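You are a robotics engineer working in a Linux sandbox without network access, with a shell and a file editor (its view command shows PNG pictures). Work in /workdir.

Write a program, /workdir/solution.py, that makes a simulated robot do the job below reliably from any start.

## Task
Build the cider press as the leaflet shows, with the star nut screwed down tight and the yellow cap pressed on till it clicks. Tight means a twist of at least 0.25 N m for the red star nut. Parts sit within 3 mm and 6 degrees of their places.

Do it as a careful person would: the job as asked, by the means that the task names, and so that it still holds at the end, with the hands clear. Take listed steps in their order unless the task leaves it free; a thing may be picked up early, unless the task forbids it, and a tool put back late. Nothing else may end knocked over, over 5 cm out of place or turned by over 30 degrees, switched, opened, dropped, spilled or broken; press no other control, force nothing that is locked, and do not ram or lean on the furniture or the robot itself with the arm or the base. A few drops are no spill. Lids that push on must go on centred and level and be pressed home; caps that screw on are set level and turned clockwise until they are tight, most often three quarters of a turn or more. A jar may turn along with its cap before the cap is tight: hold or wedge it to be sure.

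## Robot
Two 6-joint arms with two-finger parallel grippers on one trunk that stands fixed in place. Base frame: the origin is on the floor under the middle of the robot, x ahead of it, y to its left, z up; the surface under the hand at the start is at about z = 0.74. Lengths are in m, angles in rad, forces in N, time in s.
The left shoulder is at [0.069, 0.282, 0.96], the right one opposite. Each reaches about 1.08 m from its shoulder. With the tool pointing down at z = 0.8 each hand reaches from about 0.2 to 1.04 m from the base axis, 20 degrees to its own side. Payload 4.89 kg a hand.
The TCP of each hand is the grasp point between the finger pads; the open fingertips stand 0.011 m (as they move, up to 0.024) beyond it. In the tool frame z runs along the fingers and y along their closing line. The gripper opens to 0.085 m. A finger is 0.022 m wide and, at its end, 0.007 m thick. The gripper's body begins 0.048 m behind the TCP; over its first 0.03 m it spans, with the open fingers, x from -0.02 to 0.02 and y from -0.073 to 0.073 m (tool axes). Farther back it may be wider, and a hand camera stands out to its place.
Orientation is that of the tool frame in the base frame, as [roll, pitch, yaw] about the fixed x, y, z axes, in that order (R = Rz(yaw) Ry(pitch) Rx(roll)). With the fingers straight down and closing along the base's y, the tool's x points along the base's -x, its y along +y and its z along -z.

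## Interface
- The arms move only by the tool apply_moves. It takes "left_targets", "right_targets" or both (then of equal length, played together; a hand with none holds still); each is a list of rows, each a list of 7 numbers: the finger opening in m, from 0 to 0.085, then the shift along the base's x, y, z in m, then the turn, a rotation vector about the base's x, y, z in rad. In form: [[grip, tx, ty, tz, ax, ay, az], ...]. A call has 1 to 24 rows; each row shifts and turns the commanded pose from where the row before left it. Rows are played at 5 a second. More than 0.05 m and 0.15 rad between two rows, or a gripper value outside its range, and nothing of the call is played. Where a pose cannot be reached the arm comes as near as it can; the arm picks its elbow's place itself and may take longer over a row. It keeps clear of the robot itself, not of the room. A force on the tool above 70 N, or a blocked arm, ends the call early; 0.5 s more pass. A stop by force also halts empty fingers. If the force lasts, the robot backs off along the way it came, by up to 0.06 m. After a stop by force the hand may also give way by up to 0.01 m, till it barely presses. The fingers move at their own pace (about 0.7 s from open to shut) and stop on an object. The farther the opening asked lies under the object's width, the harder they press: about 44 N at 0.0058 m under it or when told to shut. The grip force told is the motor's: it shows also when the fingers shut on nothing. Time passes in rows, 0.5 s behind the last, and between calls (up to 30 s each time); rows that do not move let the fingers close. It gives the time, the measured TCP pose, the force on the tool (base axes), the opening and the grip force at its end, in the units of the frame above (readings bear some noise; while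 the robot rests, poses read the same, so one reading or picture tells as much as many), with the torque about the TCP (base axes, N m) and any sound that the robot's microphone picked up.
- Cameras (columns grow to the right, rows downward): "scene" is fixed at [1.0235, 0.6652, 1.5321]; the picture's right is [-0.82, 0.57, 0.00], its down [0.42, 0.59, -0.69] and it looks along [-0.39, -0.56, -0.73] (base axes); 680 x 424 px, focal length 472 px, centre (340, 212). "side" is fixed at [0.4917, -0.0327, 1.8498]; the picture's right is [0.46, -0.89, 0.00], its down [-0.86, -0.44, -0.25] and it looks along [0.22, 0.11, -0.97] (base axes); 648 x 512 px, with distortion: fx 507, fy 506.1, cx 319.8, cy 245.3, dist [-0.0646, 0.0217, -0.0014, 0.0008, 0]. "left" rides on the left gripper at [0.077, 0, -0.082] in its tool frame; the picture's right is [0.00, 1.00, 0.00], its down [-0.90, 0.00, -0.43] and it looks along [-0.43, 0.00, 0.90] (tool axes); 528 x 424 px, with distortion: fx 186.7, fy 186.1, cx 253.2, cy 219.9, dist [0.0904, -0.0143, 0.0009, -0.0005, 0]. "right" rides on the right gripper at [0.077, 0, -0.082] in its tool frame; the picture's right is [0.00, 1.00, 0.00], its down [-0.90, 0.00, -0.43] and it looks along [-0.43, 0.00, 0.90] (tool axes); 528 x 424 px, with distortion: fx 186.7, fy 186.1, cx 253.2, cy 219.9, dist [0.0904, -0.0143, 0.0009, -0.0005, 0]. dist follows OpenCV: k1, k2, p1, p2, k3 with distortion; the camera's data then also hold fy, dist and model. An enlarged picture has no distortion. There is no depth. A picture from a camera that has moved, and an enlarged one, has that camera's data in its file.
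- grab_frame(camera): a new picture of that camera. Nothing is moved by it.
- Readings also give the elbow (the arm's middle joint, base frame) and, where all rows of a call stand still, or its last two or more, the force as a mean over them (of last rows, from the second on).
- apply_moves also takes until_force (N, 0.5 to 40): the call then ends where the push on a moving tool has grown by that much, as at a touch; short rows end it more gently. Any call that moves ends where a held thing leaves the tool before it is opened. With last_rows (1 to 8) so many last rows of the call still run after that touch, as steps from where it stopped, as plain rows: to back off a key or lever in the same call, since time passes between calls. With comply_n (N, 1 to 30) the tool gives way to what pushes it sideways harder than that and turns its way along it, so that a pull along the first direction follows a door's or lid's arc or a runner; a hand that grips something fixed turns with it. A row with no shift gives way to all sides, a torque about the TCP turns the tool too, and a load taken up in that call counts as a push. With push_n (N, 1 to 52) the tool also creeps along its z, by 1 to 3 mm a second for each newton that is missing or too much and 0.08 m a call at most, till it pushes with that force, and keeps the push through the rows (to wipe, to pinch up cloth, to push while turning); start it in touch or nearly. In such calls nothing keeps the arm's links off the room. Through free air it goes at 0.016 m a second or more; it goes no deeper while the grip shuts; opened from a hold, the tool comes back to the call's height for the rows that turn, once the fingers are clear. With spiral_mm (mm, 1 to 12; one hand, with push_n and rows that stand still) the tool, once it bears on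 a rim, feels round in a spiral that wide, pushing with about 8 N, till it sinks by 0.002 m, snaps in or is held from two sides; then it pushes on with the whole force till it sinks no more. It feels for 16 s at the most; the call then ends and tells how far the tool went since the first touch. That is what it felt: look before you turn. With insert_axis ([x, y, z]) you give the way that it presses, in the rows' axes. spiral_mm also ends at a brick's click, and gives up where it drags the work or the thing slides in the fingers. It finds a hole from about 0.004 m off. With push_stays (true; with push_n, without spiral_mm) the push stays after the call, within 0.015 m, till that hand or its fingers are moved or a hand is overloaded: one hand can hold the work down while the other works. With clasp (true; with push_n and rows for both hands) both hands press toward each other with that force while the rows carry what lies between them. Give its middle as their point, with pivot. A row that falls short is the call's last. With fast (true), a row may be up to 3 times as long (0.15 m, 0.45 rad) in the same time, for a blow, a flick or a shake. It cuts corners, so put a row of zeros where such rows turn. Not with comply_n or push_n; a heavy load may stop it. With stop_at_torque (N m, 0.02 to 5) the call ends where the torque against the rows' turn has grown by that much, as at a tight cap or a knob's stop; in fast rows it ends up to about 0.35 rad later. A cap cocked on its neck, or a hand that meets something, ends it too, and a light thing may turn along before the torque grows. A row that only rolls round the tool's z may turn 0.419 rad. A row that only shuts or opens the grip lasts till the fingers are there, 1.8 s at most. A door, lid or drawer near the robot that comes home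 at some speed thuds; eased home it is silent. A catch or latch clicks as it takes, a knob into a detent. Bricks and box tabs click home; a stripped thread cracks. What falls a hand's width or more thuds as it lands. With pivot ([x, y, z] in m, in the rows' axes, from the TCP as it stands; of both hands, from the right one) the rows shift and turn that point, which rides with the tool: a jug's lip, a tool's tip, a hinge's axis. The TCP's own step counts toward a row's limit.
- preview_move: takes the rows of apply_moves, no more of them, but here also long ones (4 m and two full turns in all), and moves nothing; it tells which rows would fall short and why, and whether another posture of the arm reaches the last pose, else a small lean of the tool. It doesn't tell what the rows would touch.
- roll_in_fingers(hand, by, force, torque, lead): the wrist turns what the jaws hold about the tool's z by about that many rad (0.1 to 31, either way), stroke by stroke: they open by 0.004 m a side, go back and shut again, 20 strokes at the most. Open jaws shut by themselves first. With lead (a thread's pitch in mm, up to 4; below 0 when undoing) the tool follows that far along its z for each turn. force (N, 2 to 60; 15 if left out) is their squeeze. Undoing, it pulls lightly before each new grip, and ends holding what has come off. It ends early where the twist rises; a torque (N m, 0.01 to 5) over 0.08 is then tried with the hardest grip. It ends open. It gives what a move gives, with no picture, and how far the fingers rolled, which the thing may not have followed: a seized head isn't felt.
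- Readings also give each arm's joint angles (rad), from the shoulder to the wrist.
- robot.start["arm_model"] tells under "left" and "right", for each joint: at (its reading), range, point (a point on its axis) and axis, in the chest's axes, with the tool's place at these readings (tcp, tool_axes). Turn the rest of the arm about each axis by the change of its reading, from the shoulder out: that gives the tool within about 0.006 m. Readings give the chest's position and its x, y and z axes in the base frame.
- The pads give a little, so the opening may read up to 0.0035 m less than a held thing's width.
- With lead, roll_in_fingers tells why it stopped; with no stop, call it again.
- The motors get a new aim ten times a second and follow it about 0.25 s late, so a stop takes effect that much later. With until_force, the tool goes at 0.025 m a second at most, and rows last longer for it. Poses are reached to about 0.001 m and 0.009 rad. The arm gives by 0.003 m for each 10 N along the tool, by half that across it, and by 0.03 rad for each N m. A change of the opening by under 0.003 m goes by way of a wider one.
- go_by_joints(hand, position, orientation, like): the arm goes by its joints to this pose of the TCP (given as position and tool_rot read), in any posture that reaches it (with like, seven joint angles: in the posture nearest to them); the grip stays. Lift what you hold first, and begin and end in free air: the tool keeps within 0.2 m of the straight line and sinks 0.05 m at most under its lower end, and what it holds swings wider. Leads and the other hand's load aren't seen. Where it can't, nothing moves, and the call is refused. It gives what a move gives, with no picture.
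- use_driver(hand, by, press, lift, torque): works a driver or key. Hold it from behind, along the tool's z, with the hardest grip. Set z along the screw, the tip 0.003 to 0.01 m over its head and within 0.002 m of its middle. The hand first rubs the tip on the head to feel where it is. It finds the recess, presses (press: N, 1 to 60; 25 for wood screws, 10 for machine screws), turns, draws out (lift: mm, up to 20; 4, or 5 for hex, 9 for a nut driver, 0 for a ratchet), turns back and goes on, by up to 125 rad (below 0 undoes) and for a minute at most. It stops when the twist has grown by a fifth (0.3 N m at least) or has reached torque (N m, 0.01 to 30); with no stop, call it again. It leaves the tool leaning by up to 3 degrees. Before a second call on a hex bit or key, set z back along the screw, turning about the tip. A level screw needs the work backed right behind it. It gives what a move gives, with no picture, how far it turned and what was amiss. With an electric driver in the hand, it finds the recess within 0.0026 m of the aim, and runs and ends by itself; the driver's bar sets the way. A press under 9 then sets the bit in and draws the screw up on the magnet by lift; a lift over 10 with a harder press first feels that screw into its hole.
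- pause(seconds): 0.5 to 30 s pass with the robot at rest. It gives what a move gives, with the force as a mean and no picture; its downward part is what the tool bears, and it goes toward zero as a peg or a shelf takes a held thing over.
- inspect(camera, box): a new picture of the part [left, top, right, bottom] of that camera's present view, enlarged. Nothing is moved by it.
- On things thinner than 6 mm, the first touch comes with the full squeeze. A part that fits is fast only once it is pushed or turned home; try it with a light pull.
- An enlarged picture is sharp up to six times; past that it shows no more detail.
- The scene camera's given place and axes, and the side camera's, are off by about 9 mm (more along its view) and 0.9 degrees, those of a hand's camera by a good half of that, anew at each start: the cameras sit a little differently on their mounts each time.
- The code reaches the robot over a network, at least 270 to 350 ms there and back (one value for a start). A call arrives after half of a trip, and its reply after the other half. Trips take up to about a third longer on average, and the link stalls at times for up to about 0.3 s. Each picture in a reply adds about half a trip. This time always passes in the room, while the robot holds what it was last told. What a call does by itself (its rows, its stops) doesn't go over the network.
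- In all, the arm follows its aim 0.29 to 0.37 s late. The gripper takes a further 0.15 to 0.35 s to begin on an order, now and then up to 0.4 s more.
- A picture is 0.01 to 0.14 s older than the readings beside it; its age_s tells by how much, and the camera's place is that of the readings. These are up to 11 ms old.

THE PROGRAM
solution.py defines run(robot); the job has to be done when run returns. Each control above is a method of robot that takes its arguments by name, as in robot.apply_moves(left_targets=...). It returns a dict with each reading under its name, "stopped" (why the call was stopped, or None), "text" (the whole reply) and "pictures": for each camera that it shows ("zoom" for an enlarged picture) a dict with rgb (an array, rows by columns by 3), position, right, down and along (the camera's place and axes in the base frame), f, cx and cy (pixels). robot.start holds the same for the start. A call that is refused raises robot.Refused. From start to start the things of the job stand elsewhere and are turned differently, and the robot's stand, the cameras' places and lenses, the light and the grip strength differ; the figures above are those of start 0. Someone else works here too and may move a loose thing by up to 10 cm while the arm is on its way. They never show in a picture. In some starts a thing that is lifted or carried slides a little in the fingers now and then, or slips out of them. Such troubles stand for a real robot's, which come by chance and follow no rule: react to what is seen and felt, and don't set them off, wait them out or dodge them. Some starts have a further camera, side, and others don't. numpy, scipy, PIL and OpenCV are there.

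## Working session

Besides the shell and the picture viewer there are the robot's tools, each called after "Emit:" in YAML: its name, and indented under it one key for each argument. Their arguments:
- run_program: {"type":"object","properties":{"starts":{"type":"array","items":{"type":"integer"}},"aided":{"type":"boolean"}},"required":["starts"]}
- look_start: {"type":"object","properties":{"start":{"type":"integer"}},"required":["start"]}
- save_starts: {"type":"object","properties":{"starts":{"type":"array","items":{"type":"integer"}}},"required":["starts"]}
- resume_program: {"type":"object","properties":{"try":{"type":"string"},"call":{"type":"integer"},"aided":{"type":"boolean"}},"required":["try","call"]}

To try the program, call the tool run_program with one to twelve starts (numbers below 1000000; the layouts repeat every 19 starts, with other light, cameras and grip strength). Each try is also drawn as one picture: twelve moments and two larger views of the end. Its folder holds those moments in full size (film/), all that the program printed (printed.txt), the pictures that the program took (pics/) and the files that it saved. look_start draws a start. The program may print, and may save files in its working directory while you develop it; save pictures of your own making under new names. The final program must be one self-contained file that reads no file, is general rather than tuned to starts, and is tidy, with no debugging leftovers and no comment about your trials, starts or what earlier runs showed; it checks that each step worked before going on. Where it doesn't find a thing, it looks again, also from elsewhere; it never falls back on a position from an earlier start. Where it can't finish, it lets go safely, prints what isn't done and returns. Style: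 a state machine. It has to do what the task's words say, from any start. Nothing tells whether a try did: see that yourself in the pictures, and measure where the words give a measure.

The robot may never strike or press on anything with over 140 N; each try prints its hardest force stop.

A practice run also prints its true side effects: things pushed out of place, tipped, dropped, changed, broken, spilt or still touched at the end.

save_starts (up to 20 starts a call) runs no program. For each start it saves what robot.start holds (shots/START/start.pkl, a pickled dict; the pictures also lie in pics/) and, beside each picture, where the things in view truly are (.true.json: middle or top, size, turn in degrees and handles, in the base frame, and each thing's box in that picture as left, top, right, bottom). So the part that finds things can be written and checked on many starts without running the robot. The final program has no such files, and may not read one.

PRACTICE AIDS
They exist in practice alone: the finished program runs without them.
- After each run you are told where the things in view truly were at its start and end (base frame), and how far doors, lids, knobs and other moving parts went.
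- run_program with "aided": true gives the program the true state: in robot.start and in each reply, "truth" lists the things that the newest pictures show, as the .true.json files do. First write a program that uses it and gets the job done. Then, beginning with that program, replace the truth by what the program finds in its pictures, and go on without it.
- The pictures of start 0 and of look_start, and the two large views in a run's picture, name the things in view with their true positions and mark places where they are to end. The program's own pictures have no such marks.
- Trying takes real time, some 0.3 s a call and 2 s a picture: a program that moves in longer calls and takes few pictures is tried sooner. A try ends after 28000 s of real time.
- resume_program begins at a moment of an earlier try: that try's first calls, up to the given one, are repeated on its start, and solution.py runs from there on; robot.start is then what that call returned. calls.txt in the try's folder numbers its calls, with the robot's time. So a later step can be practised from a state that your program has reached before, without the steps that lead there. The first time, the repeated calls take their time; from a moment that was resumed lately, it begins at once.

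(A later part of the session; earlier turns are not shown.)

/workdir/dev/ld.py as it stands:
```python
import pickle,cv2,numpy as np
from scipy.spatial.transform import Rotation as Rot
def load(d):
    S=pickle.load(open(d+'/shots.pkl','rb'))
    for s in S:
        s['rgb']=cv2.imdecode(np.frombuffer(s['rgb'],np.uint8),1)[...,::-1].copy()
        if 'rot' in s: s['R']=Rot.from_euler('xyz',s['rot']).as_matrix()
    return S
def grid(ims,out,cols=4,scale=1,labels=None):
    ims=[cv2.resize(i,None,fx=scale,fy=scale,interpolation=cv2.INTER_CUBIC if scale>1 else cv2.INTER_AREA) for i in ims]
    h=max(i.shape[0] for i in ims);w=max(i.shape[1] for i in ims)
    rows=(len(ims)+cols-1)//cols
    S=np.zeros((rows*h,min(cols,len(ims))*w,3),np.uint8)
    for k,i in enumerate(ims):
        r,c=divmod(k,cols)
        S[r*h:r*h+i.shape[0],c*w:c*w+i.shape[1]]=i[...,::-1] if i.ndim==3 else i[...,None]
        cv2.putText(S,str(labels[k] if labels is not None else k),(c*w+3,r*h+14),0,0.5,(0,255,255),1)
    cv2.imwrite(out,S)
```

View /workdir/s1.png

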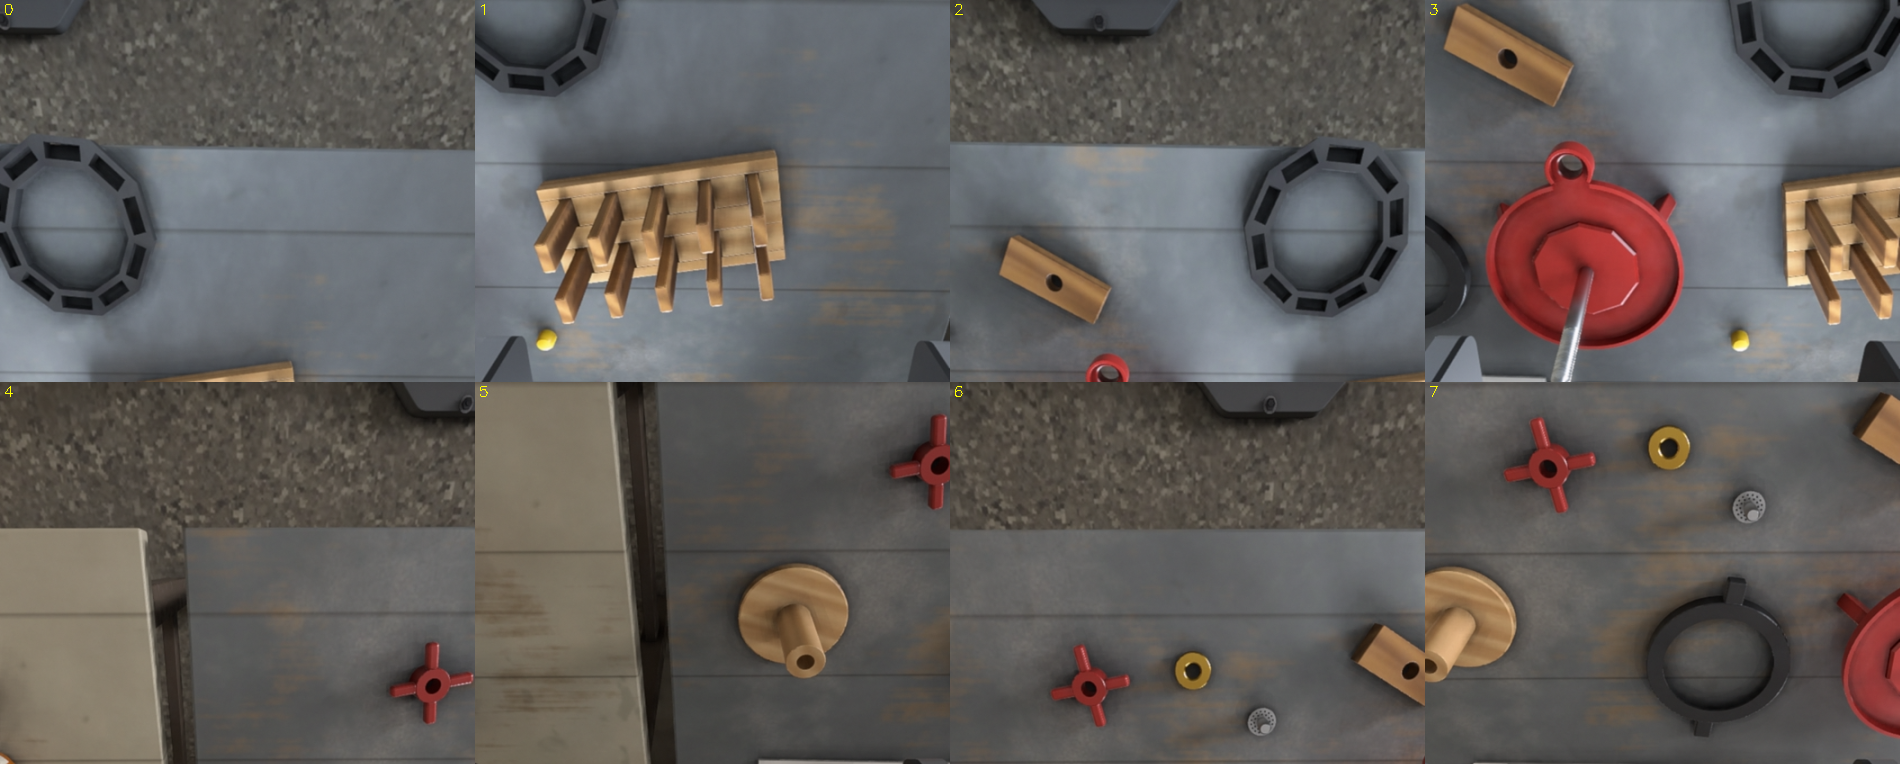

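```bash
cd /workdir/dev && python3 -c "
from ld import *
S=load('../runs/003_start13'); I=[0,2,10,12,13,15,16,18,19,21,22,24,27,36,37,39,40,42,43,44]
grid([((S[i]['rgb']/255.)**.7*255).astype(np.uint8) for i in I],'../s1.png',5,0.72,I)
S=load('../runs/004_start13'); I=[23,24,26,27,29,30,32,33]
grid([((S[i]['rgb']/255.)**.7*255).astype(np.uint8) for i in I],'../s2.png',4,0.8,I)
"
```

```text
(no output)
```

View /workdir/s1.png

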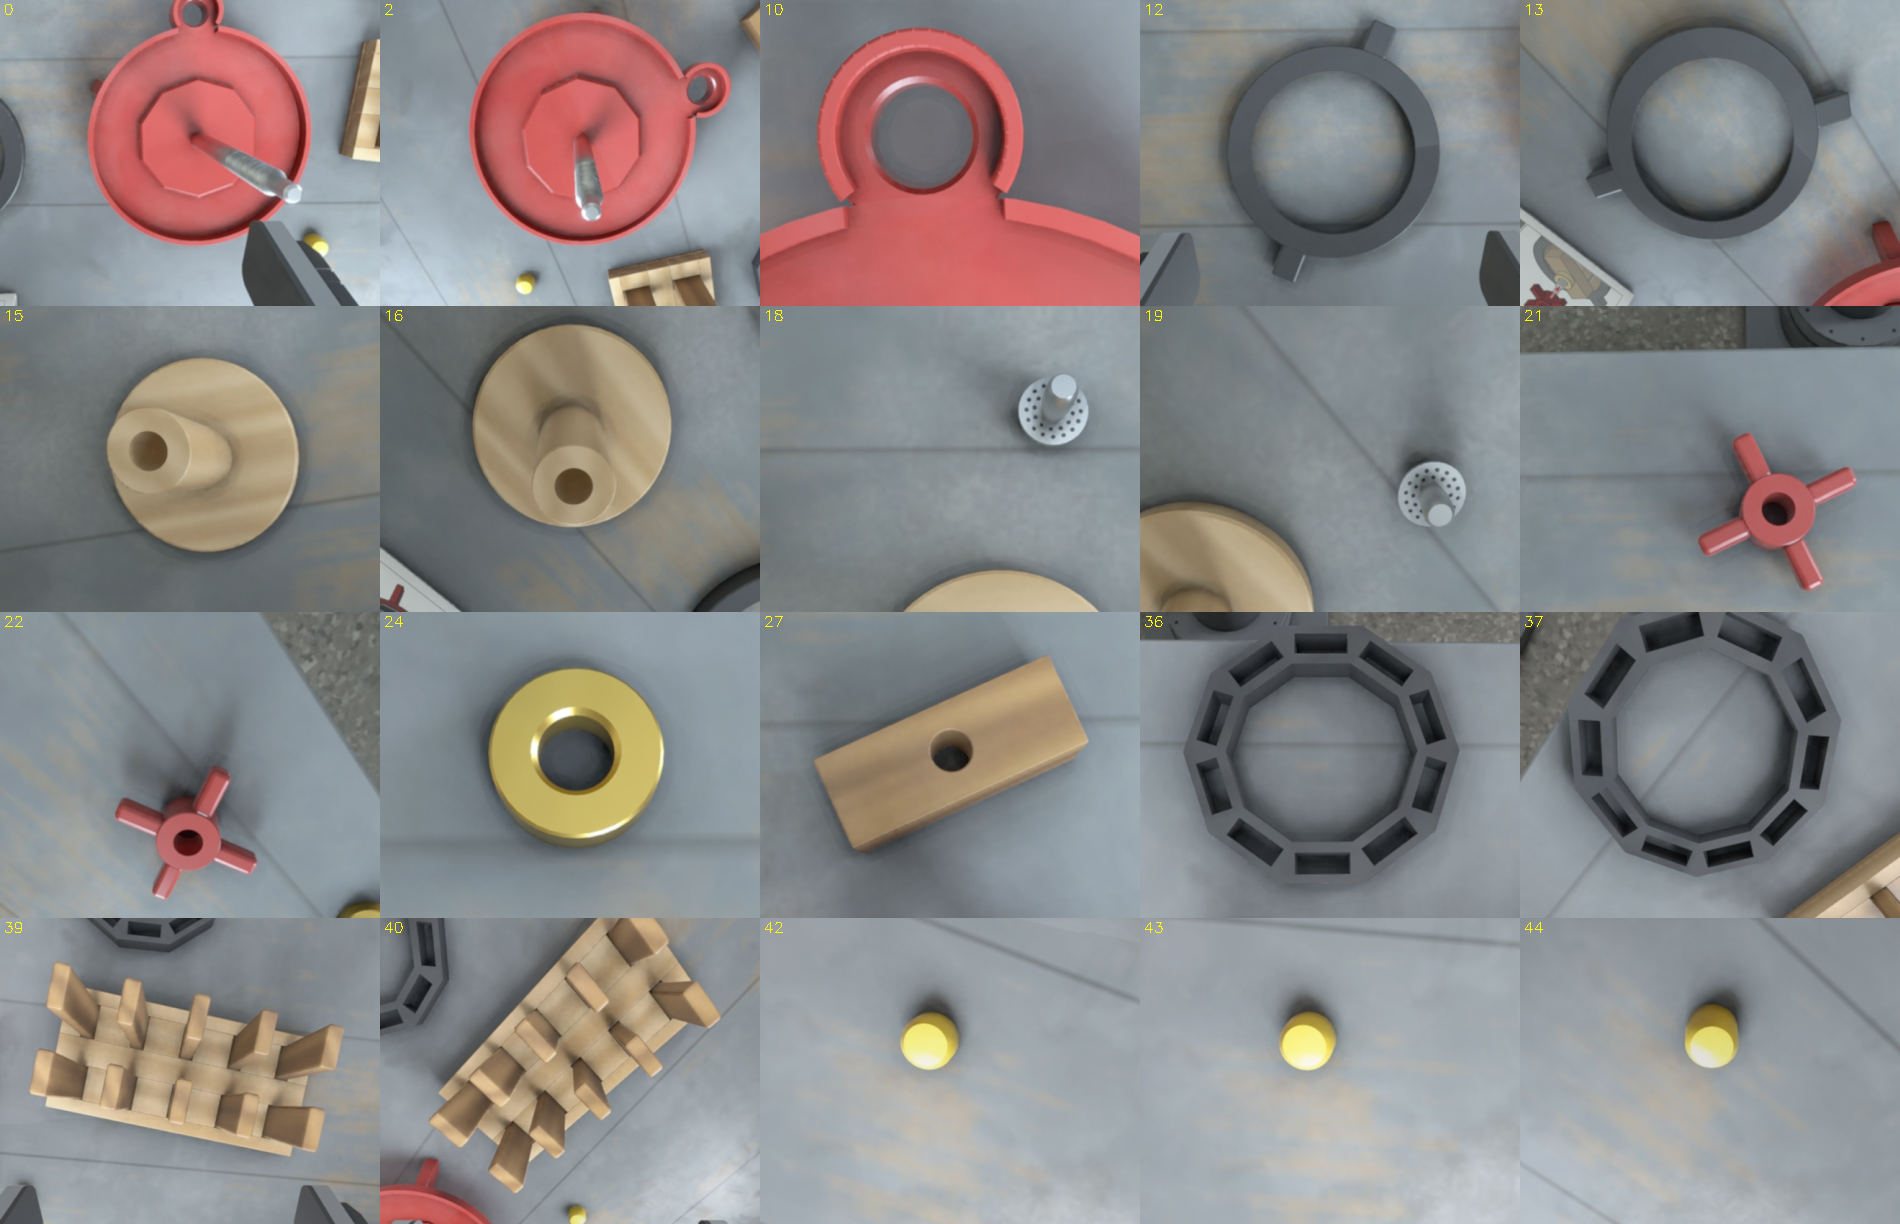

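View /workdir/s2.png

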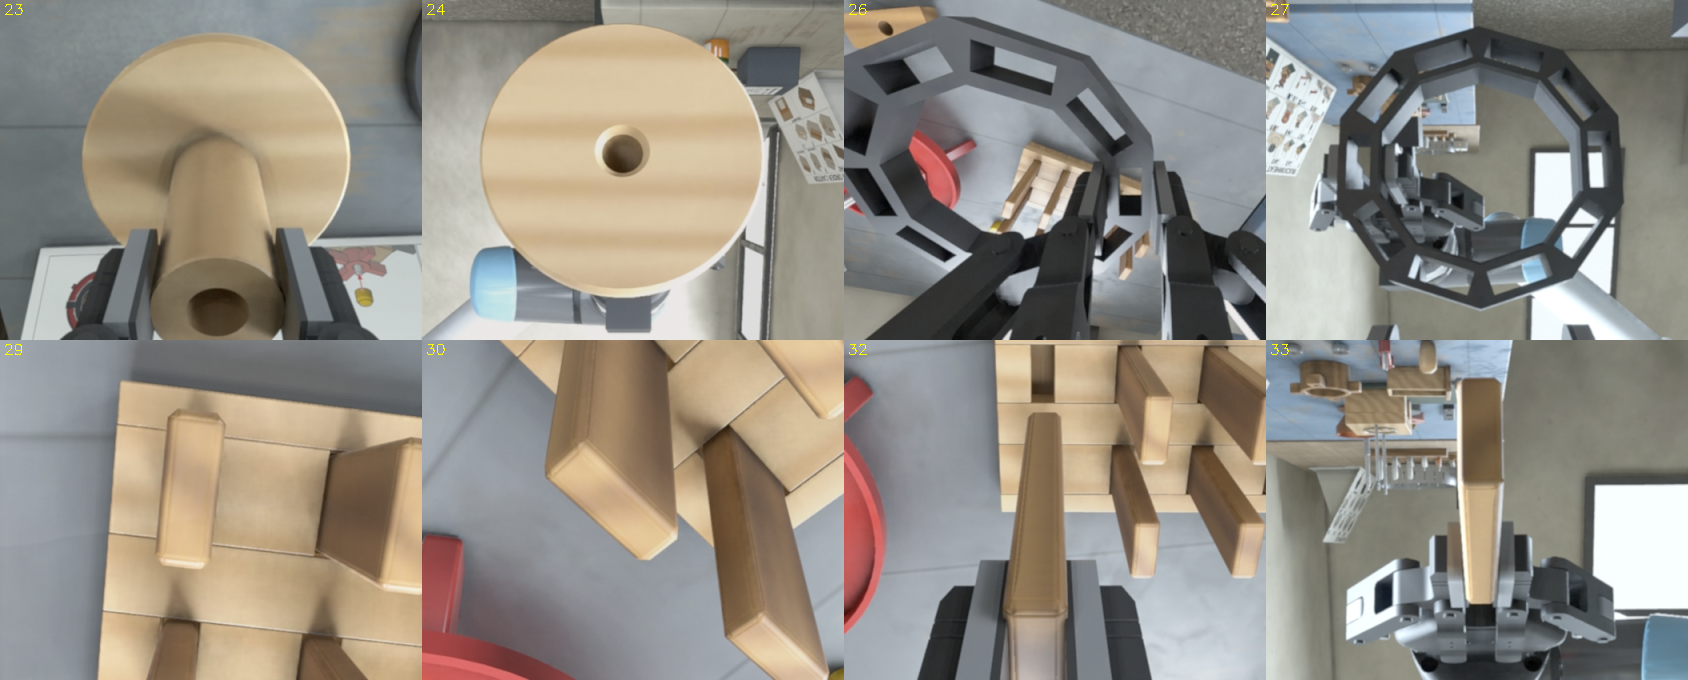

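```bash
cd /workdir && python3 -c "
import pickle,numpy as np
np.set_printoptions(precision=4,suppress=True,linewidth=160)
for k in range(19):
    s=pickle.load(open(f'shots/{k}/start.pkl','rb'))
    t=[x for x in __import__('json').load(open(f'shots/{k}/pics/000_scene.true.json'))['things'] if 'pan' in x['name']]
    print(k,s['chest position'],s['left_position'],s['right_position'],s['left_tool_rot'],s['pictures']['scene']['position'],t and t[0]['foot_top_z'])
print(s.keys())
for h in('left','right'):
    for k,v in s['arm_model'][h].items(): print(h,k,v)
print({k:v for k,v in s['pictures']['left'].items() if k!='rgb'})
"; cat runs/004_start13/calls.txt | head -20
```

```text
0 [0.0, 0.0001, 0.9601] [0.5492, 0.3168, 1.0524] [0.5504, -0.107, 1.08] [3.142, 0.0, 3.142] [1.0235 0.6652 1.5321] [0.74, 0.956]
1 [-0.0, -0.0, 0.96] [0.5171, 0.2156, 1.1047] [0.5369, -0.265, 1.1015] [-3.141, 0.0, -3.142] [ 0.498  -0.6919  1.5816] [0.74, 0.956]
2 [-0.0001, 0.0002, 0.96] [0.643, 0.3673, 1.1186] [0.6024, -0.1783, 1.0602] [3.141, 0.0, -3.141] [ 0.0824 -0.9062  2.2907] [0.74, 0.956]
3 [-0.0002, 0.0001, 0.96] [0.5337, 0.1714, 1.1151] [0.6392, -0.4122, 1.0478] [3.141, 0.0, -3.141] [0.9618 0.4416 1.5921] [0.74, 0.956]
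4 [0.0001, -0.0, 0.96] [0.5582, 0.3519, 1.1266] [0.5559, -0.0719, 1.0722] [3.141, 0.0, -3.141] [0.1783 0.6666 1.4205] [0.74, 0.956]
5 [-0.0001, -0.0001, 0.96] [0.6231, 0.3221, 1.0626] [0.5239, -0.1994, 1.1169] [3.141, 0.0, -3.14] [-0.0509 -0.6979  1.3937] [0.74, 0.956]
6 [0.0002, -0.0002, 0.9599] [0.6418, 0.4035, 1.0862] [0.5451, -0.1301, 1.1083] [-3.142, 0.0, -3.142] [0.1274 0.8536 1.5224] [0.74, 0.956]
7 [-0.0, -0.0002, 0.9599] [0.5082, 0.2369, 1.1251] [0.5522, -0.2658, 1.0664] [3.141, 0.0, -3.142] [1.0717 0.4988 1.6133] [0.74, 0.956]
8 [0.0, -0.0, 0.96] [0.6345, 0.2803, 1.0834] [0.6014, -0.1579, 1.1037] [-3.141, 0.0, -3.141] [ 0.5142 -0.6809  1.4862] [0.74, 0.956]
9 [-0.0, 0.0001, 0.96] [0.5525, 0.2327, 1.0676] [0.5425, -0.1403, 1.1183] [3.142, 0.0, -3.142] [ 0.1134 -0.727   1.4295] [0.74, 0.956]
10 [0.0, -0.0001, 0.9601] [0.6088, 0.3575, 1.1236] [0.5282, -0.1874, 1.0874] [3.142, 0.0, -3.141] [0.8127 0.5941 1.6517] [0.74, 0.956]
11 [0.0001, 0.0001, 0.96] [0.5091, 0.3453, 1.0556] [0.5315, -0.1782, 1.1137] [-3.141, 0.0, 3.141] [0.9384 0.732  1.5053] [0.74, 0.956]
12 [-0.0, -0.0, 0.9601] [0.5334, 0.1724, 1.0868] [0.515, -0.2215, 1.0932] [-3.141, 0.0, -3.142] [0.8161 0.3649 1.6708] [0.74, 0.956]
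13 [-0.0, 0.0001, 0.9599] [0.6142, 0.3217, 1.0701] [0.5342, -0.2635, 1.0967] [-3.142, 0.0, 3.141] [ 0.2043 -0.7585  1.4164] [0.74, 0.956]
14 [-0.0001, -0.0, 0.9601] [0.3919, 0.6136, 1.0559] [0.6175, -0.3228, 1.0782] [3.142, 0.0, 3.141] [0.1993 0.6081 1.7278] [0.74, 0.956]
15 [0.0001, 0.0001, 0.9602] [0.6885, 0.2452, 1.0197] [0.6239, -0.2457, 1.1004] [3.141, 0.0, -3.141] [ 0.2868 -0.7246  1.4765] [0.74, 0.956]
16 [0.0, 0.0, 0.9598] [0.5999, 0.3232, 1.0627] [0.611, -0.186, 1.0522] [-3.141, 0.0, -3.142] [0.5137 0.46   1.752 ] [0.74, 0.956]
17 [-0.0, 0.0, 0.96] [0.5322, 0.3178, 1.0831] [0.6731, -0.3003, 1.0378] [3.142, 0.0, 3.141] [ 0.0486 -1.0737  2.0836] [0.74, 0.956]
18 [0.0001, 0.0001, 0.96] [0.5596, 0.3832, 1.0534] [0.5318, -0.1773, 1.1219] [3.141, 0.0, 3.142] [0.8036 0.6916 1.5824] [0.74, 0.956]
dict_keys(['stopped', 'text', 'clock', 'left_position', 'left_tool_rot', 'left_contact_force', 'left_wrist_torque', 'left_width', 'left_grasp_force', 'left_joint angles', 'left_elbow', 'right_position', 'right_tool_rot', 'right_contact_force', 'right_wrist_torque', 'right_width', 'right_grasp_force', 'right_joint angles', 'right_elbow', 'chest position', 'chest axes', 'pictures', 'arm_model'])
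left at [-0.19722, 0.00192, 0.0, 1.79943, 1.80135, 1.5708, -0.19722]
left range [[-2.96706, 2.96706], [-1.65806, 1.95477], [0.0, 0.0], [0.03491, 2.86234], [-1.15192, 4.76475], [-2.96706, 2.96706], [-3.05433, 3.05433]]
left point [[0.06, 0.42, 0.0], [0.0871, 0.2847, 0.0], [0.0871, 0.2847, 0.0], [0.0622, 0.4133, 0.425], [0.4364, 0.4881, 0.3354], [0.4613, 0.3636, 0.3354], [0.5594, 0.3832, 0.2354]]
left axis [[0.0, 0.0, -1.0], [-0.196, 0.9806, 0.0], [0.0, 0.0, 0.0], [-0.196, 0.9806, 0.0], [0.196, -0.9806, 0.0], [0.9806, 0.196, 0.0], [0.0, 0.0, 1.0]]
left slides [False, False, False, False, False, False, False]
left tcp [0.5594, 0.3832, 0.0934]
left tool_axes [[-1.0, 0.0, 0.0], [0.0, 1.0, 0.0], [0.0, 0.0, -1.0]]
right at [0.21991, 0.05166, 0.0, 1.57167, 1.62333, 1.57062, 0.21991]
right range [[-2.96706, 2.96706], [-1.65806, 1.95477], [0.0, 0.0], [0.03491, 2.86234], [-1.15192, 4.76475], [-2.96706, 2.96706], [-3.05433, 3.05433]]
right point [[0.06, -0.42, 0.0], [0.0299, -0.2853, 0.0], [0.0299, -0.2853, 0.0], [0.0799, -0.4084, 0.4244], [0.4619, -0.323, 0.4039], [0.4342, -0.199, 0.4039], [0.5318, -0.1772, 0.3039]]
right axis [[0.0, 0.0, 1.0], [-0.2182, 0.9759, 0.0], [0.0, 0.0, 0.0], [-0.2182, 0.9759, 0.0], [0.2182, -0.9759, 0.0], [-0.9759, -0.2182, 0.0], [0.0, 0.0002, -1.0]]
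right slides [False, False, False, False, False, False, False]
right tcp [0.5318, -0.1772, 0.1618]
right tool_axes [[-1.0, 0.0, 0.0], [0.0, 1.0, 0.0002], [0.0, 0.0002, -1.0]]
{'position': array([0.4817, 0.3832, 1.136 ]), 'right': array([-0.0015,  1.    , -0.0007]), 'down': array([0.9033, 0.0017, 0.4291]), 'along': array([ 0.4291,  0.    , -0.9033]), 'f': 186.7, 'cx': 253.2, 'cy': 219.9, 'fy': 186.1, 'dist': array([ 0.0904, -0.0143,  0.0009, -0.0005,  0.    ]), 'model': 'radial', 'age_s': 0.037}
1 2.1 s apply_moves
2 3.9 s apply_moves
3 5.7 s apply_moves
4 7.4 s apply_moves
5 9.0 s apply_moves
6 10.6 s apply_moves
7 12.2 s apply_moves
8 13.7 s apply_moves
9 15.3 s apply_moves
10 16.9 s apply_moves
11 18.4 s apply_moves
12 20.2 s apply_moves
13 24.6 s apply_moves
14 24.9 s inspect
15 29.0 s apply_moves
16 30.8 s apply_moves
17 31.1 s inspect
18 33.7 s apply_moves
19 34.0 s inspect
20 36.5 s apply_moves
```

```bash
mkdir -p /workdir/src && cd /workdir/src && cat > a_shapes.py <<'EOF'
"""Builds the cider press of the leaflet with two arms and their hand cameras.

A state machine (class Job) surveys the table, calibrates the cameras on the pan
and then takes each step of the leaflet through find, pick, place, fasten and
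check. Things are located by fitting their shapes to the edges in the pictures.
Poses are 4x4 matrices in the base frame; lengths are in m and angles in rad.
"""
import itertools
from collections import namedtuple
from functools import lru_cache

import cv2
import numpy as np
from numpy.linalg import inv, norm
from scipy import ndimage
from scipy.optimize import least_squares
from scipy.spatial.transform import Rotation

DEG = np.pi / 180
TABLE = 0.74


# ---------------------------------------------------------------- poses

def pose_of(position=(0, 0, 0), turn=(0, 0, 0)):
    pose = np.eye(4)
    pose[:3, :3] = cv2.Rodrigues(np.array(turn, float))[0]
    pose[:3, 3] = position
    return pose


def shift(x=0.0, y=0.0, z=0.0):
    return pose_of((x, y, z))


def spin(x=0.0, y=0.0, z=0.0):
    return pose_of(turn=(x, y, z))


def turn_of(pose):
    return Rotation.from_matrix(pose[:3, :3]).as_rotvec()


def twist_of(pose):
    return np.r_[pose[:3, 3], turn_of(pose)]


def gap(start, end):
    """Shift and turn, in base axes, that lead from one pose to another."""
    return np.r_[end[:3, 3] - start[:3, 3], turn_of(end @ inv(start))]


def carry(pose, points):
    return points @ pose[:3, :3].T + pose[:3, 3]


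def unit(vectors):
    return vectors / (norm(vectors, axis=-1, keepdims=True) + 1e-12)


def dot(a, b):
    return (a * b).sum(-1)


def yaw_of(pose):
    return np.arctan2(pose[1, 0] - pose[0, 1], pose[0, 0] + pose[1, 1])


def lean_of(pose):
    return np.arccos(np.clip(pose[2, 2], -1, 1))


def wrap(angle, period=2 * np.pi):
    return (angle + period / 2) % period - period / 2


# ---------------------------------------------------------------- shapes

def polygon(apothem, sides):
    angles = (np.arange(sides) + 0.5) * 2 * np.pi / sides
    return np.c_[np.cos(angles), np.sin(angles)] * apothem / np.cos(np.pi / sides)


def circle(radius):
    return polygon(radius, 64 if radius > 0.04 else 32)


def rectangle(half_x, half_y):
    return np.array([(half_x, half_y), (-half_x, half_y), (-half_x, -half_y), (half_x, -half_y)])


class Prism:
    """A convex piece between two level outlines, or a hole of that shape."""

    def __init__(self, outline, low, high, top=None, at=np.eye(4), chamfer=0.0,
                 hole=False, dark=False, tint=None):
        self.hole, self.dark, self.chamfer, self.tint = hole or dark, dark, chamfer, tint
        count = len(outline)
        self.low = carry(at, np.c_[outline, np.full(count, low)])
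        self.high = carry(at, np.c_[outline if top is None else top, np.full(count, high)])
        self.up = at[:3, 2]
        walls = unit(np.cross(np.roll(self.low, -1, 0) - self.low, self.high - self.low))
        self.walls = walls * np.sign(dot(walls, self.low - self.low.mean(0)))[:, None]

    def planes(self):
        normals = np.r_[self.walls, [self.up, -self.up]]
        return np.c_[normals, dot(normals, np.r_[self.low, self.high[:1], self.low[:1]])]

    def edges(self, spacing):
        """Rows of point, direction, the normals of both faces, and sharpness."""
        walls = -self.walls if self.hole else self.walls
        rows = []
        for k in range(len(walls)):
            lines = [(self.high[k - 1], self.high[k], self.up, walls[k - 1], True)]
            if not self.hole:
                lines += [(self.low[k - 1], self.low[k], -self.up, walls[k - 1], True),
                          (self.low[k], self.high[k], walls[k], walls[k - 1], len(walls) == 4)]
            for start, end, face, other, sharp in lines:
                count = int(norm(end - start) / spacing) + 1
                along = unit(end - start)
                rows += [(*(start + (end - start) * (i + 0.5) / count), *along, *face, *other, sharp)
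                         for i in range(count)]
        return np.array(rows)


class Body:
    """A rigid thing: its edges as a camera sees them and its convex solids."""

    def __init__(self, tint, shapes, solids=None, spacing=0.004):
        self.tint, self.shapes = tint, shapes
        edges = [shape.edges(spacing) for shape in shapes]
        counts = [len(rows) for rows in edges]
        self.points, self.along, self.face, self.other, sharp = np.hsplit(np.vstack(edges), [3, 6, 9, 12])
        self.sharp = sharp[:, 0] > 0
        self.chamfer = np.repeat([shape.chamfer for shape in shapes], counts)
        self.dark = np.repeat([shape.dark for shape in shapes], counts)
        self.tints = np.repeat([shape.tint or tint for shape in shapes], counts)
        solids = solids or [shape for shape in shapes if not shape.hole]
        planes = [solid.planes() for solid in solids]
        self.planes = np.vstack(planes)
        self.firsts = np.cumsum([0] + [len(rows) for rows in planes[:-1]])
        self.solid_tints = np.array([solid.tint or tint for solid in solids])
        self.hull = np.vstack([solid.edges(0.006)[:, :3] for solid in solids])
        self.lower, self.upper = self.hull.min(0), self.hull.max(0)
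        self.middle = (self.lower + self.upper) / 2
        self.radius = norm(self.hull - self.middle, axis=1).max()

    def distance(self, points, limit):
        """Least distance of the points from the solids, looked at up to the limit."""
        near = points[((points > self.lower - limit) & (points < self.upper + limit)).all(1)]
        if not len(near):
            return limit
        heights = near @ self.planes[:, :3].T - self.planes[:, 3]
        return min(limit, np.maximum.reduceat(heights, self.firsts, 1).min())

    def crossings(self, points, rays):
        """Where each line enters each solid, in ray lengths; infinite for a miss."""
        slopes = rays @ self.planes[:, :3].T + 1e-12
        lengths = (self.planes[:, 3] - points @ self.planes[:, :3].T) / slopes
        enter = np.maximum.reduceat(np.where(slopes < 0, lengths, -np.inf), self.firsts, 1)
        leave = np.minimum.reduceat(np.where(slopes > 0, lengths, np.inf), self.firsts, 1)
        return np.where(enter < leave, (enter + leave) / 2, np.inf)


def clearance(body, pose, scene, limit=0.02):
    """Least distance between a body and the things of a scene, up to the limit."""
    middle = carry(pose, body.middle)
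    for thing, place in scene:
        if norm(carry(place, thing.middle) - middle) < body.radius + thing.radius + limit:
            relative = inv(place) @ pose
            limit = min(thing.distance(carry(relative, body.hull), max(limit, 0)),
                        body.distance(carry(inv(relative), thing.hull), max(limit, 0)), limit)
    return limit


def around(count, radius=0.0, first=0.0):
    return [spin(z=first + k * 2 * np.pi / count) @ shift(radius) for k in range(count)]


def wall(inner, outer, low, high, sides):
    """A ring, as convex pieces."""
    slope = np.tan(np.pi / sides)
    piece = np.array([(outer, outer * slope), (inner, inner * slope),
                      (inner, -inner * slope), (outer, -outer * slope)])
    return [Prism(piece, low, high, at=at) for at in around(sides)]


def rod(radius, low, high, **more):
    return Prism(circle(radius), low, high, **more)


def box(half_x, half_y, low, high, **more):
    return Prism(rectangle(half_x, half_y), low, high, **more)


# ---------------------------------------------------------------- the kit

FLOOR, BOSS_TOP, THREAD_TOP, SPINDLE_TOP, PITCH = 0.045, 0.051, 0.195, 0.216, 0.003
SPOUT = shift(y=-0.1038)
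SLOTS = around(10, 0.0615)
RACK_SLOTS = [shift(0.044 * i, 0.054 * j, 0.006) for j in (-0.5, 0.5) for i in range(-2, 3)]


def make_pan():
    spindle = [rod(0.007, BOSS_TOP, 0.197, tint="steel"),
               rod(0.007, 0.197, SPINDLE_TOP, top=circle(0.0045), chamfer=0.0013, tint="steel")]
    boss = Prism(polygon(0.0495, 10), FLOOR, BOSS_TOP, chamfer=0.0025)
    shapes = [rod(0.093, 0.040, 0.055), rod(0.0887, FLOOR, 0.055, hole=True),
              Prism(polygon(0.047, 10), BOSS_TOP - 0.0025, BOSS_TOP),
              rod(0.020, 0.040, 0.055, at=SPOUT), rod(0.0163, FLOOR, 0.055, at=SPOUT, hole=True)]
    legs = [box(0.012, 0.007, 0.0, 0.040, at=at) for at in around(3, 0.088, 90 * DEG)]
    solids = [rod(0.0925, 0.040, FLOOR), boss, rod(0.0195, 0.040, 0.055, at=SPOUT)]
    return Body("red", shapes + spindle, solids + wall(0.0887, 0.0922, FLOOR, 0.055, 24) + legs + spindle)


def make_hoop():
    lugs = [box(0.011, 0.008, 0.0, 0.016, at=at) for at in around(2, 0.085)]
    return Body("iron", [rod(0.074, 0.0, 0.016), rod(0.0563, 0.013, 0.016, hole=True)] + lugs,
                wall(0.0563, 0.0734, 0.013, 0.016, 24) + wall(0.070, 0.0734, 0.0, 0.013, 24) + lugs)


PAN = make_pan()
HOOP = make_hoop()
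FOOT = Body("iron", [Prism(polygon(0.072, 10), 0.0, 0.016), Prism(polygon(0.050, 10), 0.0, 0.016, hole=True)]
            + [box(0.0058, 0.0148, 0.0, 0.016, at=at, dark=True) for at in SLOTS],
            wall(0.050, 0.072, 0.0, 0.016, 10), spacing=0.006)
STAVE = Body("wood", [box(0.0055, 0.0145, 0.0, 0.100, chamfer=0.0012)], spacing=0.003)
RACK = Body("wood", [box(0.112, 0.055, 0.0, 0.018)], spacing=0.006)
PLATE = Body("wood", [rod(0.0535, 0.0, 0.012, chamfer=0.001), rod(0.0163, 0.012, 0.089),
                      rod(0.0076, 0.0, 0.089, dark=True)])
BLOCK = Body("wood", [box(0.048, 0.018, 0.0, 0.022), rod(0.0077, 0.0, 0.022, dark=True)], spacing=0.003)
THRUST = Body("brass", [rod(0.017, 0.0, 0.010, chamfer=0.0008), rod(0.0077, 0.0, 0.0092, hole=True)])
NUT = Body("red", [rod(0.016, 0.0, 0.022), rod(0.0073, 0.0, 0.022, dark=True)]
           + [box(0.012, 0.005, 0.010, 0.022, at=at, chamfer=0.0015) for at in around(4, 0.026)], spacing=0.002)
STRAINER = Body("steel", [rod(0.010, 0.0, 0.010), rod(0.014, 0.010, 0.012),
                          rod(0.006, 0.012, 0.034, chamfer=0.0015)], spacing=0.002)
CAP = Body("yellow", [rod(0.0098, 0.0, 0.020, chamfer=0.002)], spacing=0.002)
LEAFLET = Body("paper", [Prism(rectangle(0.17, 0.235) + (0.16, 0), 0.0, 0.30,
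                               top=rectangle(0.01, 0.235) + (0.16, 0))], spacing=0.02)


# ---------------------------------------------------------------- the gripper

OPEN = 0.085
CAMERA = shift(0.077, 0, -0.082) @ spin(y=-np.arcsin(0.4303)) @ spin(z=90 * DEG)
DOWN = spin(y=np.pi)


def fingertip(width):
    """How far the fingertips stand beyond the TCP."""
    return np.sqrt(0.0571 ** 2 - (0.0376 - (OPEN - width) / 2) ** 2) - 0.032


@lru_cache(None)
def gripper_of(millimetres):
    width = millimetres / 1000
    side, tip = width / 2, fingertip(width)
    knuckle = np.array([np.interp(width, (0.011, 0.03, OPEN), values)
                        for values in ((0.059, 0.061, 0.062), (-0.066, -0.071, -0.087))])

    def link(start, end, thickness):
        along = unit(np.subtract(end, start)) * thickness / 2
        across = np.array([-along[1], along[0]])
        return [start - along / 2 + across, start - along / 2 - across, end + along - across, end + along + across]

    profiles = [
        (0.011, [(side, tip), (side + 0.007, tip), (side + 0.007, tip - 0.037), (side, tip - 0.037)]),
        (0.011, [(side + 0.007, tip - 0.002), (side + 0.0135, tip - 0.007),
                 (side + 0.0135, tip - 0.037), (side + 0.007, tip - 0.037)]),
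        (0.0145, rectangle(0.013, 0.009) + (side + 0.013, tip - 0.046)),
        (0.0195, link((side + 0.0078, tip - 0.043), (0.0127, -0.076), 0.011)),
        (0.0175, link((side + 0.026, tip - 0.049), knuckle, 0.014)),
        (0.0175, link(knuckle, (0.03, -0.095), 0.014))]
    sideways = spin(z=90 * DEG) @ spin(x=90 * DEG)
    pieces = [Prism(np.array(profile), -half, half, at=flip @ sideways)
              for half, profile in profiles for flip in around(2)]
    pieces += [box(0.013, 0.02, -0.102, -0.048), Prism(polygon(0.039, 12), -0.2, -0.102),
               box(0.03, 0.036, -0.102, -0.08), Prism(polygon(0.055, 12), -0.30, -0.185),
               box(0.013, 0.017, -0.121, -0.084, at=shift(-0.042)),
               box(0.0185, 0.014, -0.117, -0.083, at=shift(0.0825)),
               box(0.025, 0.01, -0.14, -0.112, at=shift(0.06))]
    return Body("iron", pieces, spacing=0.05), Body("iron", pieces[:12], spacing=0.05)


def gripper(width):
    return gripper_of(round(width * 1000))[0]


def fingers(width):
    return gripper_of(round(width * 1000))[1]
EOF
cat > b_vision.py <<'EOF'


# ---------------------------------------------------------------- fitting shapes to pictures

COLOURS = {name: np.log(np.add(rgb, 10.0)) for name, rgb in dict(
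    table=(115, 118, 122), iron=(58, 59, 62), steel=(165, 168, 172), paper=(215, 215, 215),
    red=(175, 50, 50), wood=(190, 145, 95), brass=(190, 158, 50), yellow=(235, 210, 60)).items()}
GREY = np.full(3, 1 / 3)
TRIALS = np.r_[np.zeros((1, 6)), np.random.default_rng(0).normal(size=(1500, 6))]

Fit = namedtuple("Fit", "pose score seen information")
Edges = namedtuple("Edges", "points normals steps response weights")


@lru_cache(None)
def cue(inside, outside):
    """Weights of log colour that tell one tint from another, 1 for the usual contrast."""
    if inside == outside or "steel" in (inside, outside):
        return np.zeros(3)
    contrast = COLOURS[inside] - COLOURS[outside]
    weights = contrast - 0.9 * contrast.mean()
    return weights / (weights @ contrast)


class View:
    """An enlarged picture of a hand camera, with the hand's pose at that moment."""

    def __init__(self, picture, lens, width):
        self.lens, self.width = lens, width
        self.focal, self.centre = picture["f"], np.array([picture["cx"], picture["cy"]])
        self.tool = lens.reported(picture) @ inv(lens.nominal)
        self.levels = {0: np.log(picture["rgb"].astype(np.float32) + 10)}
        self.size = np.array(picture["rgb"].shape[1::-1])

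    @property
    def camera(self):
        return self.tool @ self.lens.mount

    def project(self, points):
        local = carry(inv(self.camera), points)
        return local[..., :2] / np.maximum(local[..., 2:], 1e-3) * self.focal + self.centre

    def shows(self, points, border=3):
        pixels = self.project(points)
        return ((pixels > border) & (pixels < self.size - 1 - border)).all(-1)

    def colours(self, points, blur=0):
        if blur not in self.levels:
            self.levels[blur] = cv2.GaussianBlur(self.levels[0], (0, 0), blur / 2)
        pixels = self.project(points).astype(np.float32)
        return cv2.remap(self.levels[blur], pixels, None, cv2.INTER_LINEAR, borderMode=cv2.BORDER_REPLICATE)

    def visible_edges(self, body, pose, scene):
        """Points on the edges in view, their directions and outward normals, cues and weights."""
        eye = self.camera[:3, 3]
        sight = unit(carry(inv(pose), eye) - body.points)
        front, side = dot(body.face, sight), dot(body.other, sight)
        outline = (front > 0) != (side > 0)
        crease = (front > 0) & (side > 0) & body.sharp & (body.chamfer < 0.0014)
        keep = np.flatnonzero((outline | crease) & self.shows(carry(pose, body.points)))
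        outline, face, other, sight = outline[keep], body.face[keep], body.other[keep], sight[keep]
        normals = unit(np.cross(body.along[keep], sight))
        normals *= np.sign(dot(normals, np.where(outline[:, None], face + other, other)))[:, None]
        inset = body.chamfer[keep] * np.minimum(dot(normals, face), dot(normals, other))
        points = body.points[keep] - (normals * (inset * outline)[:, None]
                                      + (face + other) * (body.chamfer[keep] * ~outline / 2)[:, None])
        probes = carry(pose, body.points[keep] + 0.0007 * np.where(outline[:, None], normals, face + other))
        hidden = np.zeros(len(keep), bool)
        behind, depth = np.full(len(keep), "table", "U6"), np.full(len(keep), -np.inf)
        for thing, place in [(body, pose), (fingers(self.width), self.tool), *scene]:
            rays = unit(probes - eye)
            if not len(keep) or norm(np.cross(rays, carry(place, thing.middle) - eye), axis=1).min() > thing.radius:
                continue
            lengths = thing.crossings(carry(inv(place), probes), (eye - probes) @ place[:3, :3])
            hidden |= ((lengths > 0) & (lengths < 1)).any(1)
            lengths[lengths > 0] = -np.inf
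            nearer = lengths.max(1) > depth
            behind[nearer] = thing.solid_tints[lengths.argmax(1)][nearer]
            depth = np.maximum(depth, lengths.max(1))
        tints = body.tints[keep]
        cues = np.array([cue(*pair) for pair in zip(tints, np.where(outline, behind, tints))]).reshape(-1, 3)
        cues[body.dark[keep] & ~cues.any(1)] = 1.6 * GREY
        cues[body.dark[keep] & (behind == "table")] = 1.6 * GREY
        weights = np.where(cues.any(1), 1.0, np.where(outline, 0.6, 0.35))
        turn = pose[:3, :3].T
        return [values[~hidden] for values in
                (carry(pose, points), body.along[keep] @ turn, normals @ turn, cues, weights)]

    def measure(self, body, pose, scene, span):
        """How much the picture looks like each edge of the body, along the edge's normal."""
        points, along, normals, cues, weights = self.visible_edges(body, pose, scene)
        if not len(points):
            return None
        pixel = carry(inv(self.camera), points)[:, 2] / self.focal
        steps = np.maximum(span / 12, 0.7 * pixel)
        offsets = (np.arange(-15, 16) * steps[:, None])[..., None] * normals[:, None]
        blur = int(min(8, np.median(steps / pixel)))
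        profile = sum(self.colours((points + along * steps[:, None] * tap)[:, None] + offsets, blur)
                      for tap in (-2.5, 0, 2.5)) / 3
        fall = -5 * ndimage.gaussian_filter1d(profile, 1.1, axis=1, order=1, mode="nearest")
        response = np.where(cues.any(1)[:, None], dot(fall, cues[:, None]), 2.2 * np.abs(fall @ GREY))
        return Edges(points, normals, steps, np.maximum(response, 0), weights)


def fit(views, body, pose, freedom, span, scene=(), frame=None):
    """Moves a body till its edges lie on those of the pictures.

    freedom gives the expected shifts and turns about the axes of frame (the base's
    axes at the body if left out), span how far off the edges may be at first.
    """
    frame = pose_of(pose[:3, 3]) if frame is None else frame
    sigma = np.r_[np.maximum(freedom, 1e-7), 0.00012]
    start, twist, fine = inv(frame) @ pose, np.zeros(7), 0
    while fine < 3:
        pivot = frame @ pose_of(twist[:3])
        pose = pivot @ pose_of(turn=twist[3:6]) @ start
        found = [edges for edges in (view.measure(body, pose, scene, span) for view in views) if edges]
        if sum(len(edges.points) for edges in found) < 8:
            return Fit(pose, 0.0, 0, np.zeros((6, 6)))
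        points, normals, steps, response, weights = map(np.concatenate, zip(*found))
        normals = normals @ pivot[:3, :3]
        slopes = np.c_[normals, np.cross(carry(inv(pivot), points), normals), weights > 0.5]
        rows = np.arange(len(points))
        if span > 0.0012:
            twist[:6] += search(slopes[:, :6], steps, response, weights, twist[:6], sigma[:6], span)
            span /= 2
            continue
        fine += 1
        inner = response[:, 1:-1]
        peaks = np.tanh(2 * inner) * (inner >= response[:, :-2]) * (inner > response[:, 2:])
        best = 1 + (peaks * np.exp(-0.5 * (np.arange(-14, 15) * fine / 9) ** 2)).argmax(1)
        before, peak, after = (response[rows, best + k] for k in (-1, 0, 1))
        offsets = (best - 15 + np.clip((after - before) / (4 * peak - 2 * before - 2 * after + 1e-9), -0.5, 0.5)) * steps
        noise = np.hypot(0.00015, 0.6 * steps)
        trust = weights * np.tanh(2 * peak) ** 2 * min(1, 60 * len(found) / weights.sum()) / noise ** 2
        change = np.r_[np.zeros(6), twist[6]]
        for _ in range(5):
            robust = trust / (1 + ((offsets - slopes @ change) / noise) ** 2)
            information = slopes.T @ (slopes * robust[:, None])
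            change = np.linalg.solve(information + np.diag(sigma ** -2),
                                     slopes.T @ (robust * offsets) - np.r_[twist[:6], 0] / sigma ** 2)
        twist = np.r_[twist[:6] + change[:6], change[6]]
    agreement = np.tanh(3 * peak) * np.exp(-0.125 * ((offsets - slopes @ change) / noise) ** 2)
    information = information[:6, :6] - np.outer(information[:6, 6], information[6, :6]) / (
        information[6, 6] + sigma[6] ** -2)
    return Fit(frame @ pose_of(twist[:3], twist[3:6]) @ start,
               np.average(agreement, weights=weights ** 2), len(points), information)


def search(slopes, steps, response, weights, twist, sigma, span):
    """The change of pose, of many tried, that puts the most edges on a response."""
    chosen = slice(None, None, len(steps) // 300 + 1)
    slopes, steps, weights = slopes[chosen], steps[chosen], weights[chosen]
    reward = ndimage.gaussian_filter1d(np.tanh(2 * response[chosen]), 0.8, axis=1)
    reward = (reward - reward.mean(1, keepdims=True)) * (weights / weights.sum())[:, None]
    reward[:, [0, -1]] = 0
    spread = np.linalg.cholesky(inv(slopes.T @ slopes / len(steps) / (0.3 * span) ** 2 + np.diag(sigma ** -2)))
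    best = np.zeros(6)
    for scale, count in ((1, None), (0.35, 500), (0.15, 300)):
        trials = best + scale * TRIALS[:count] @ spread.T
        columns = np.clip(np.rint(trials @ slopes.T / steps).astype(int) + 15, 0, 30)
        scores = reward[np.arange(len(steps)), columns].sum(1) - 0.004 * dot((twist + trials) / sigma, (twist + trials) / sigma)
        best = trials[scores.argmax()]
    return best


def lying(offset, turn=0.0, height=0.0):
    """The freedom of a thing that rests on a level surface."""
    return np.array([offset, offset, height, 0, 0, turn])


class Lens:
    """Where a hand's camera sits on its tool: as reported and as calibrated."""

    def __init__(self, nominal):
        self.nominal, self.mount = nominal, nominal

    @staticmethod
    def reported(picture):
        axes = np.column_stack([picture[name] for name in ("right", "down", "along")])
        return pose_of(picture["position"], Rotation.from_matrix(axes).as_rotvec())


def calibrate(views, pan, scene):
    """Finds the mounts of the cameras and the pan's pose from views of the pan."""
    lenses = list(dict.fromkeys(view.lens for view in views))
    usual = np.r_[0.005, 0.005, 0.01, [0.7 * DEG] * 3]
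    for span in (0.012, 0.003, 0.002):
        freedom = np.r_[[span] * 3, span * 2, span * 2, span * 8]
        fits = [(view, fit([view], PAN, pan, freedom, span, scene)) for view in views]
        sights = [(view, inv(view.camera) @ found.pose, inv(view.camera) @ pose_of(found.pose[:3, 3]),
                   np.linalg.cholesky(found.information + 1e-6 * np.eye(6)).T)
                  for view, found in fits if found.score > 0.3]

        def adopt(values):
            for lens, twist in zip(lenses, values[4:].reshape(-1, 6)):
                lens.mount = lens.nominal @ pose_of(twist[:3], twist[3:])
            return pose_of(values[:3]) @ pan @ spin(z=values[3])

        def misfit(values):
            place = adopt(values)
            errors = [root @ twist_of(inv(view.camera @ frame) @ place @ inv(view.camera @ seen) @ view.camera @ frame)
                      for view, seen, frame, root in sights]
            return np.concatenate(errors + [[(place[2, 3] - TABLE) / 0.0005], values[4:] / np.tile(usual, len(lenses))])

        first = np.concatenate([np.zeros(4)] + [twist_of(inv(lens.nominal) @ lens.mount) for lens in lenses])
        pan = adopt(least_squares(misfit, first, x_scale=0.001, loss="soft_l1", f_scale=3).x)
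    return pan, [fit([view], PAN, pan, lying(0), 0, scene).score for view in views]
EOF
cat > /workdir/build.py <<'EOF'
import sys,glob
src=''.join(open(f).read() for f in sorted(glob.glob('/workdir/src/[a-y]_*.py')))
open('/workdir/dev/core.py','w').write(src)
if len(sys.argv)>1:
    if sys.argv[1]!='final': src+='\n\n'+open('/workdir/src/z_dev.py').read()+'\n'+(open(sys.argv[1]).read() if sys.argv[1]!='dev' else '')
    open('/workdir/solution.py','w').write(src)
EOF
cd /workdir && python3 build.py && cd dev && cat > vt.py <<'EOF'
from core import *
from ld import load,grid
import time,pickle,json
np.set_printoptions(precision=2,suppress=True,linewidth=170)
def mkviews(S,lenses=None):
    lenses=lenses or {h:Lens(CAMERA) for h in('left','right')}
    V=[]
    for s in S:
        v=View(s,lenses[s['hand']],min(.085,s.get('width',.085))); v.s=s; V.append(v)
    return V,lenses
def draw(v,items,scene=(),k=2):
    im=cv2.resize(((np.clip(np.exp(v.levels[0])-10,0,255)/255.)**.7*255).astype(np.uint8),None,fx=k,fy=k,interpolation=cv2.INTER_CUBIC)
    for body,pose in items:
        P,T,N,c,w=v.visible_edges(body,pose,[x for x in list(scene)+list(items) if x[1] is not pose])
        for u,ww in zip(v.project(P),w): cv2.circle(im,tuple(int(a) for a in np.round((u*k+(k-1)/2)*4)),5,(0,255,0) if ww>.9 else (0,255,255) if ww>.5 else (0,80,255),-1,cv2.LINE_AA,shift=2)
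    return im
def show(p): return f"{p[0,3]*1e3:.2f} {p[1,3]*1e3:.2f} {p[2,3]*1e3:.2f} yaw {yaw_of(p)/DEG:.2f} lean {lean_of(p)/DEG:.2f}"
EOF
cat > t1.py <<'EOF'
from vt import *
S=load('../runs/003_start13'); V,L=mkviews(S)
s=S[0]; print(inv(pose_of(s['p'],Rot.from_euler('xyz',s['rot']).as_rotvec()) if 0 else pose_of(s['p'],Rotation.from_euler('xyz',s['rot']).as_rotvec()))@V[0].tool*1e3)
pan=shift(.778,.005,.74)@spin(z=-80*DEG)
p0,M=pickle.load(open('m1.pkl','rb')); print({k:round(v,4) for k,v in p0.items() if k in('x','y','z','yaw')},{h:np.r_[m[:3]*1e3,m[3:]/DEG] for h,m in M.items()})
pan=shift(p0['x']+.003,p0['y']-.002,.74)@spin(z=p0['yaw']+.03)
t=time.time(); I=[0,1,2,3,4,5,6,30,31,32,33,34,35]
pan,sc=calibrate([V[i] for i in I],pan,()); print(time.time()-t,show(pan),np.array(sc))
for h in L: w=twist_of(inv(CAMERA)@L[h].mount); print(h,w[:3]*1e3,w[3:]/DEG)
pickle.dump((pan,{h:L[h].mount for h in L}),open('c13.pkl','wb'))
grid([draw(V[i],[(PAN,pan)]) for i in(0,2,5,10)],'../s1.png',2,.8)
EOF
python3 t1.py
```

```text
[[1000.     -0.33    2.41    0.57]
 [   0.32 1000.      0.18    0.1 ]
 [  -2.41   -0.18 1000.      0.55]
 [   0.      0.      0.   1000.  ]]
{'x': np.float64(0.7757), 'y': np.float64(0.0024), 'z': 0.74, 'yaw': np.float64(-1.5283)} {'left': array([ 3.99, -0.22, 12.08, -0.4 ,  0.35, -0.14]), 'right': array([-0.48,  0.64,  1.58, -0.31, -0.22,  0.53])}
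10.89211630821228 778.74 0.36 740.00 yaw -85.85 lean 0.00 [0.13 0.16 0.24 0.34 0.24 0.22 0.28 0.15 0.15 0.12 0.13 0.14 0.19]
left [0. 0. 0.] [-0. -0. -0.]
right [-0.  0.  0.] [-0. -0. -0.]
```

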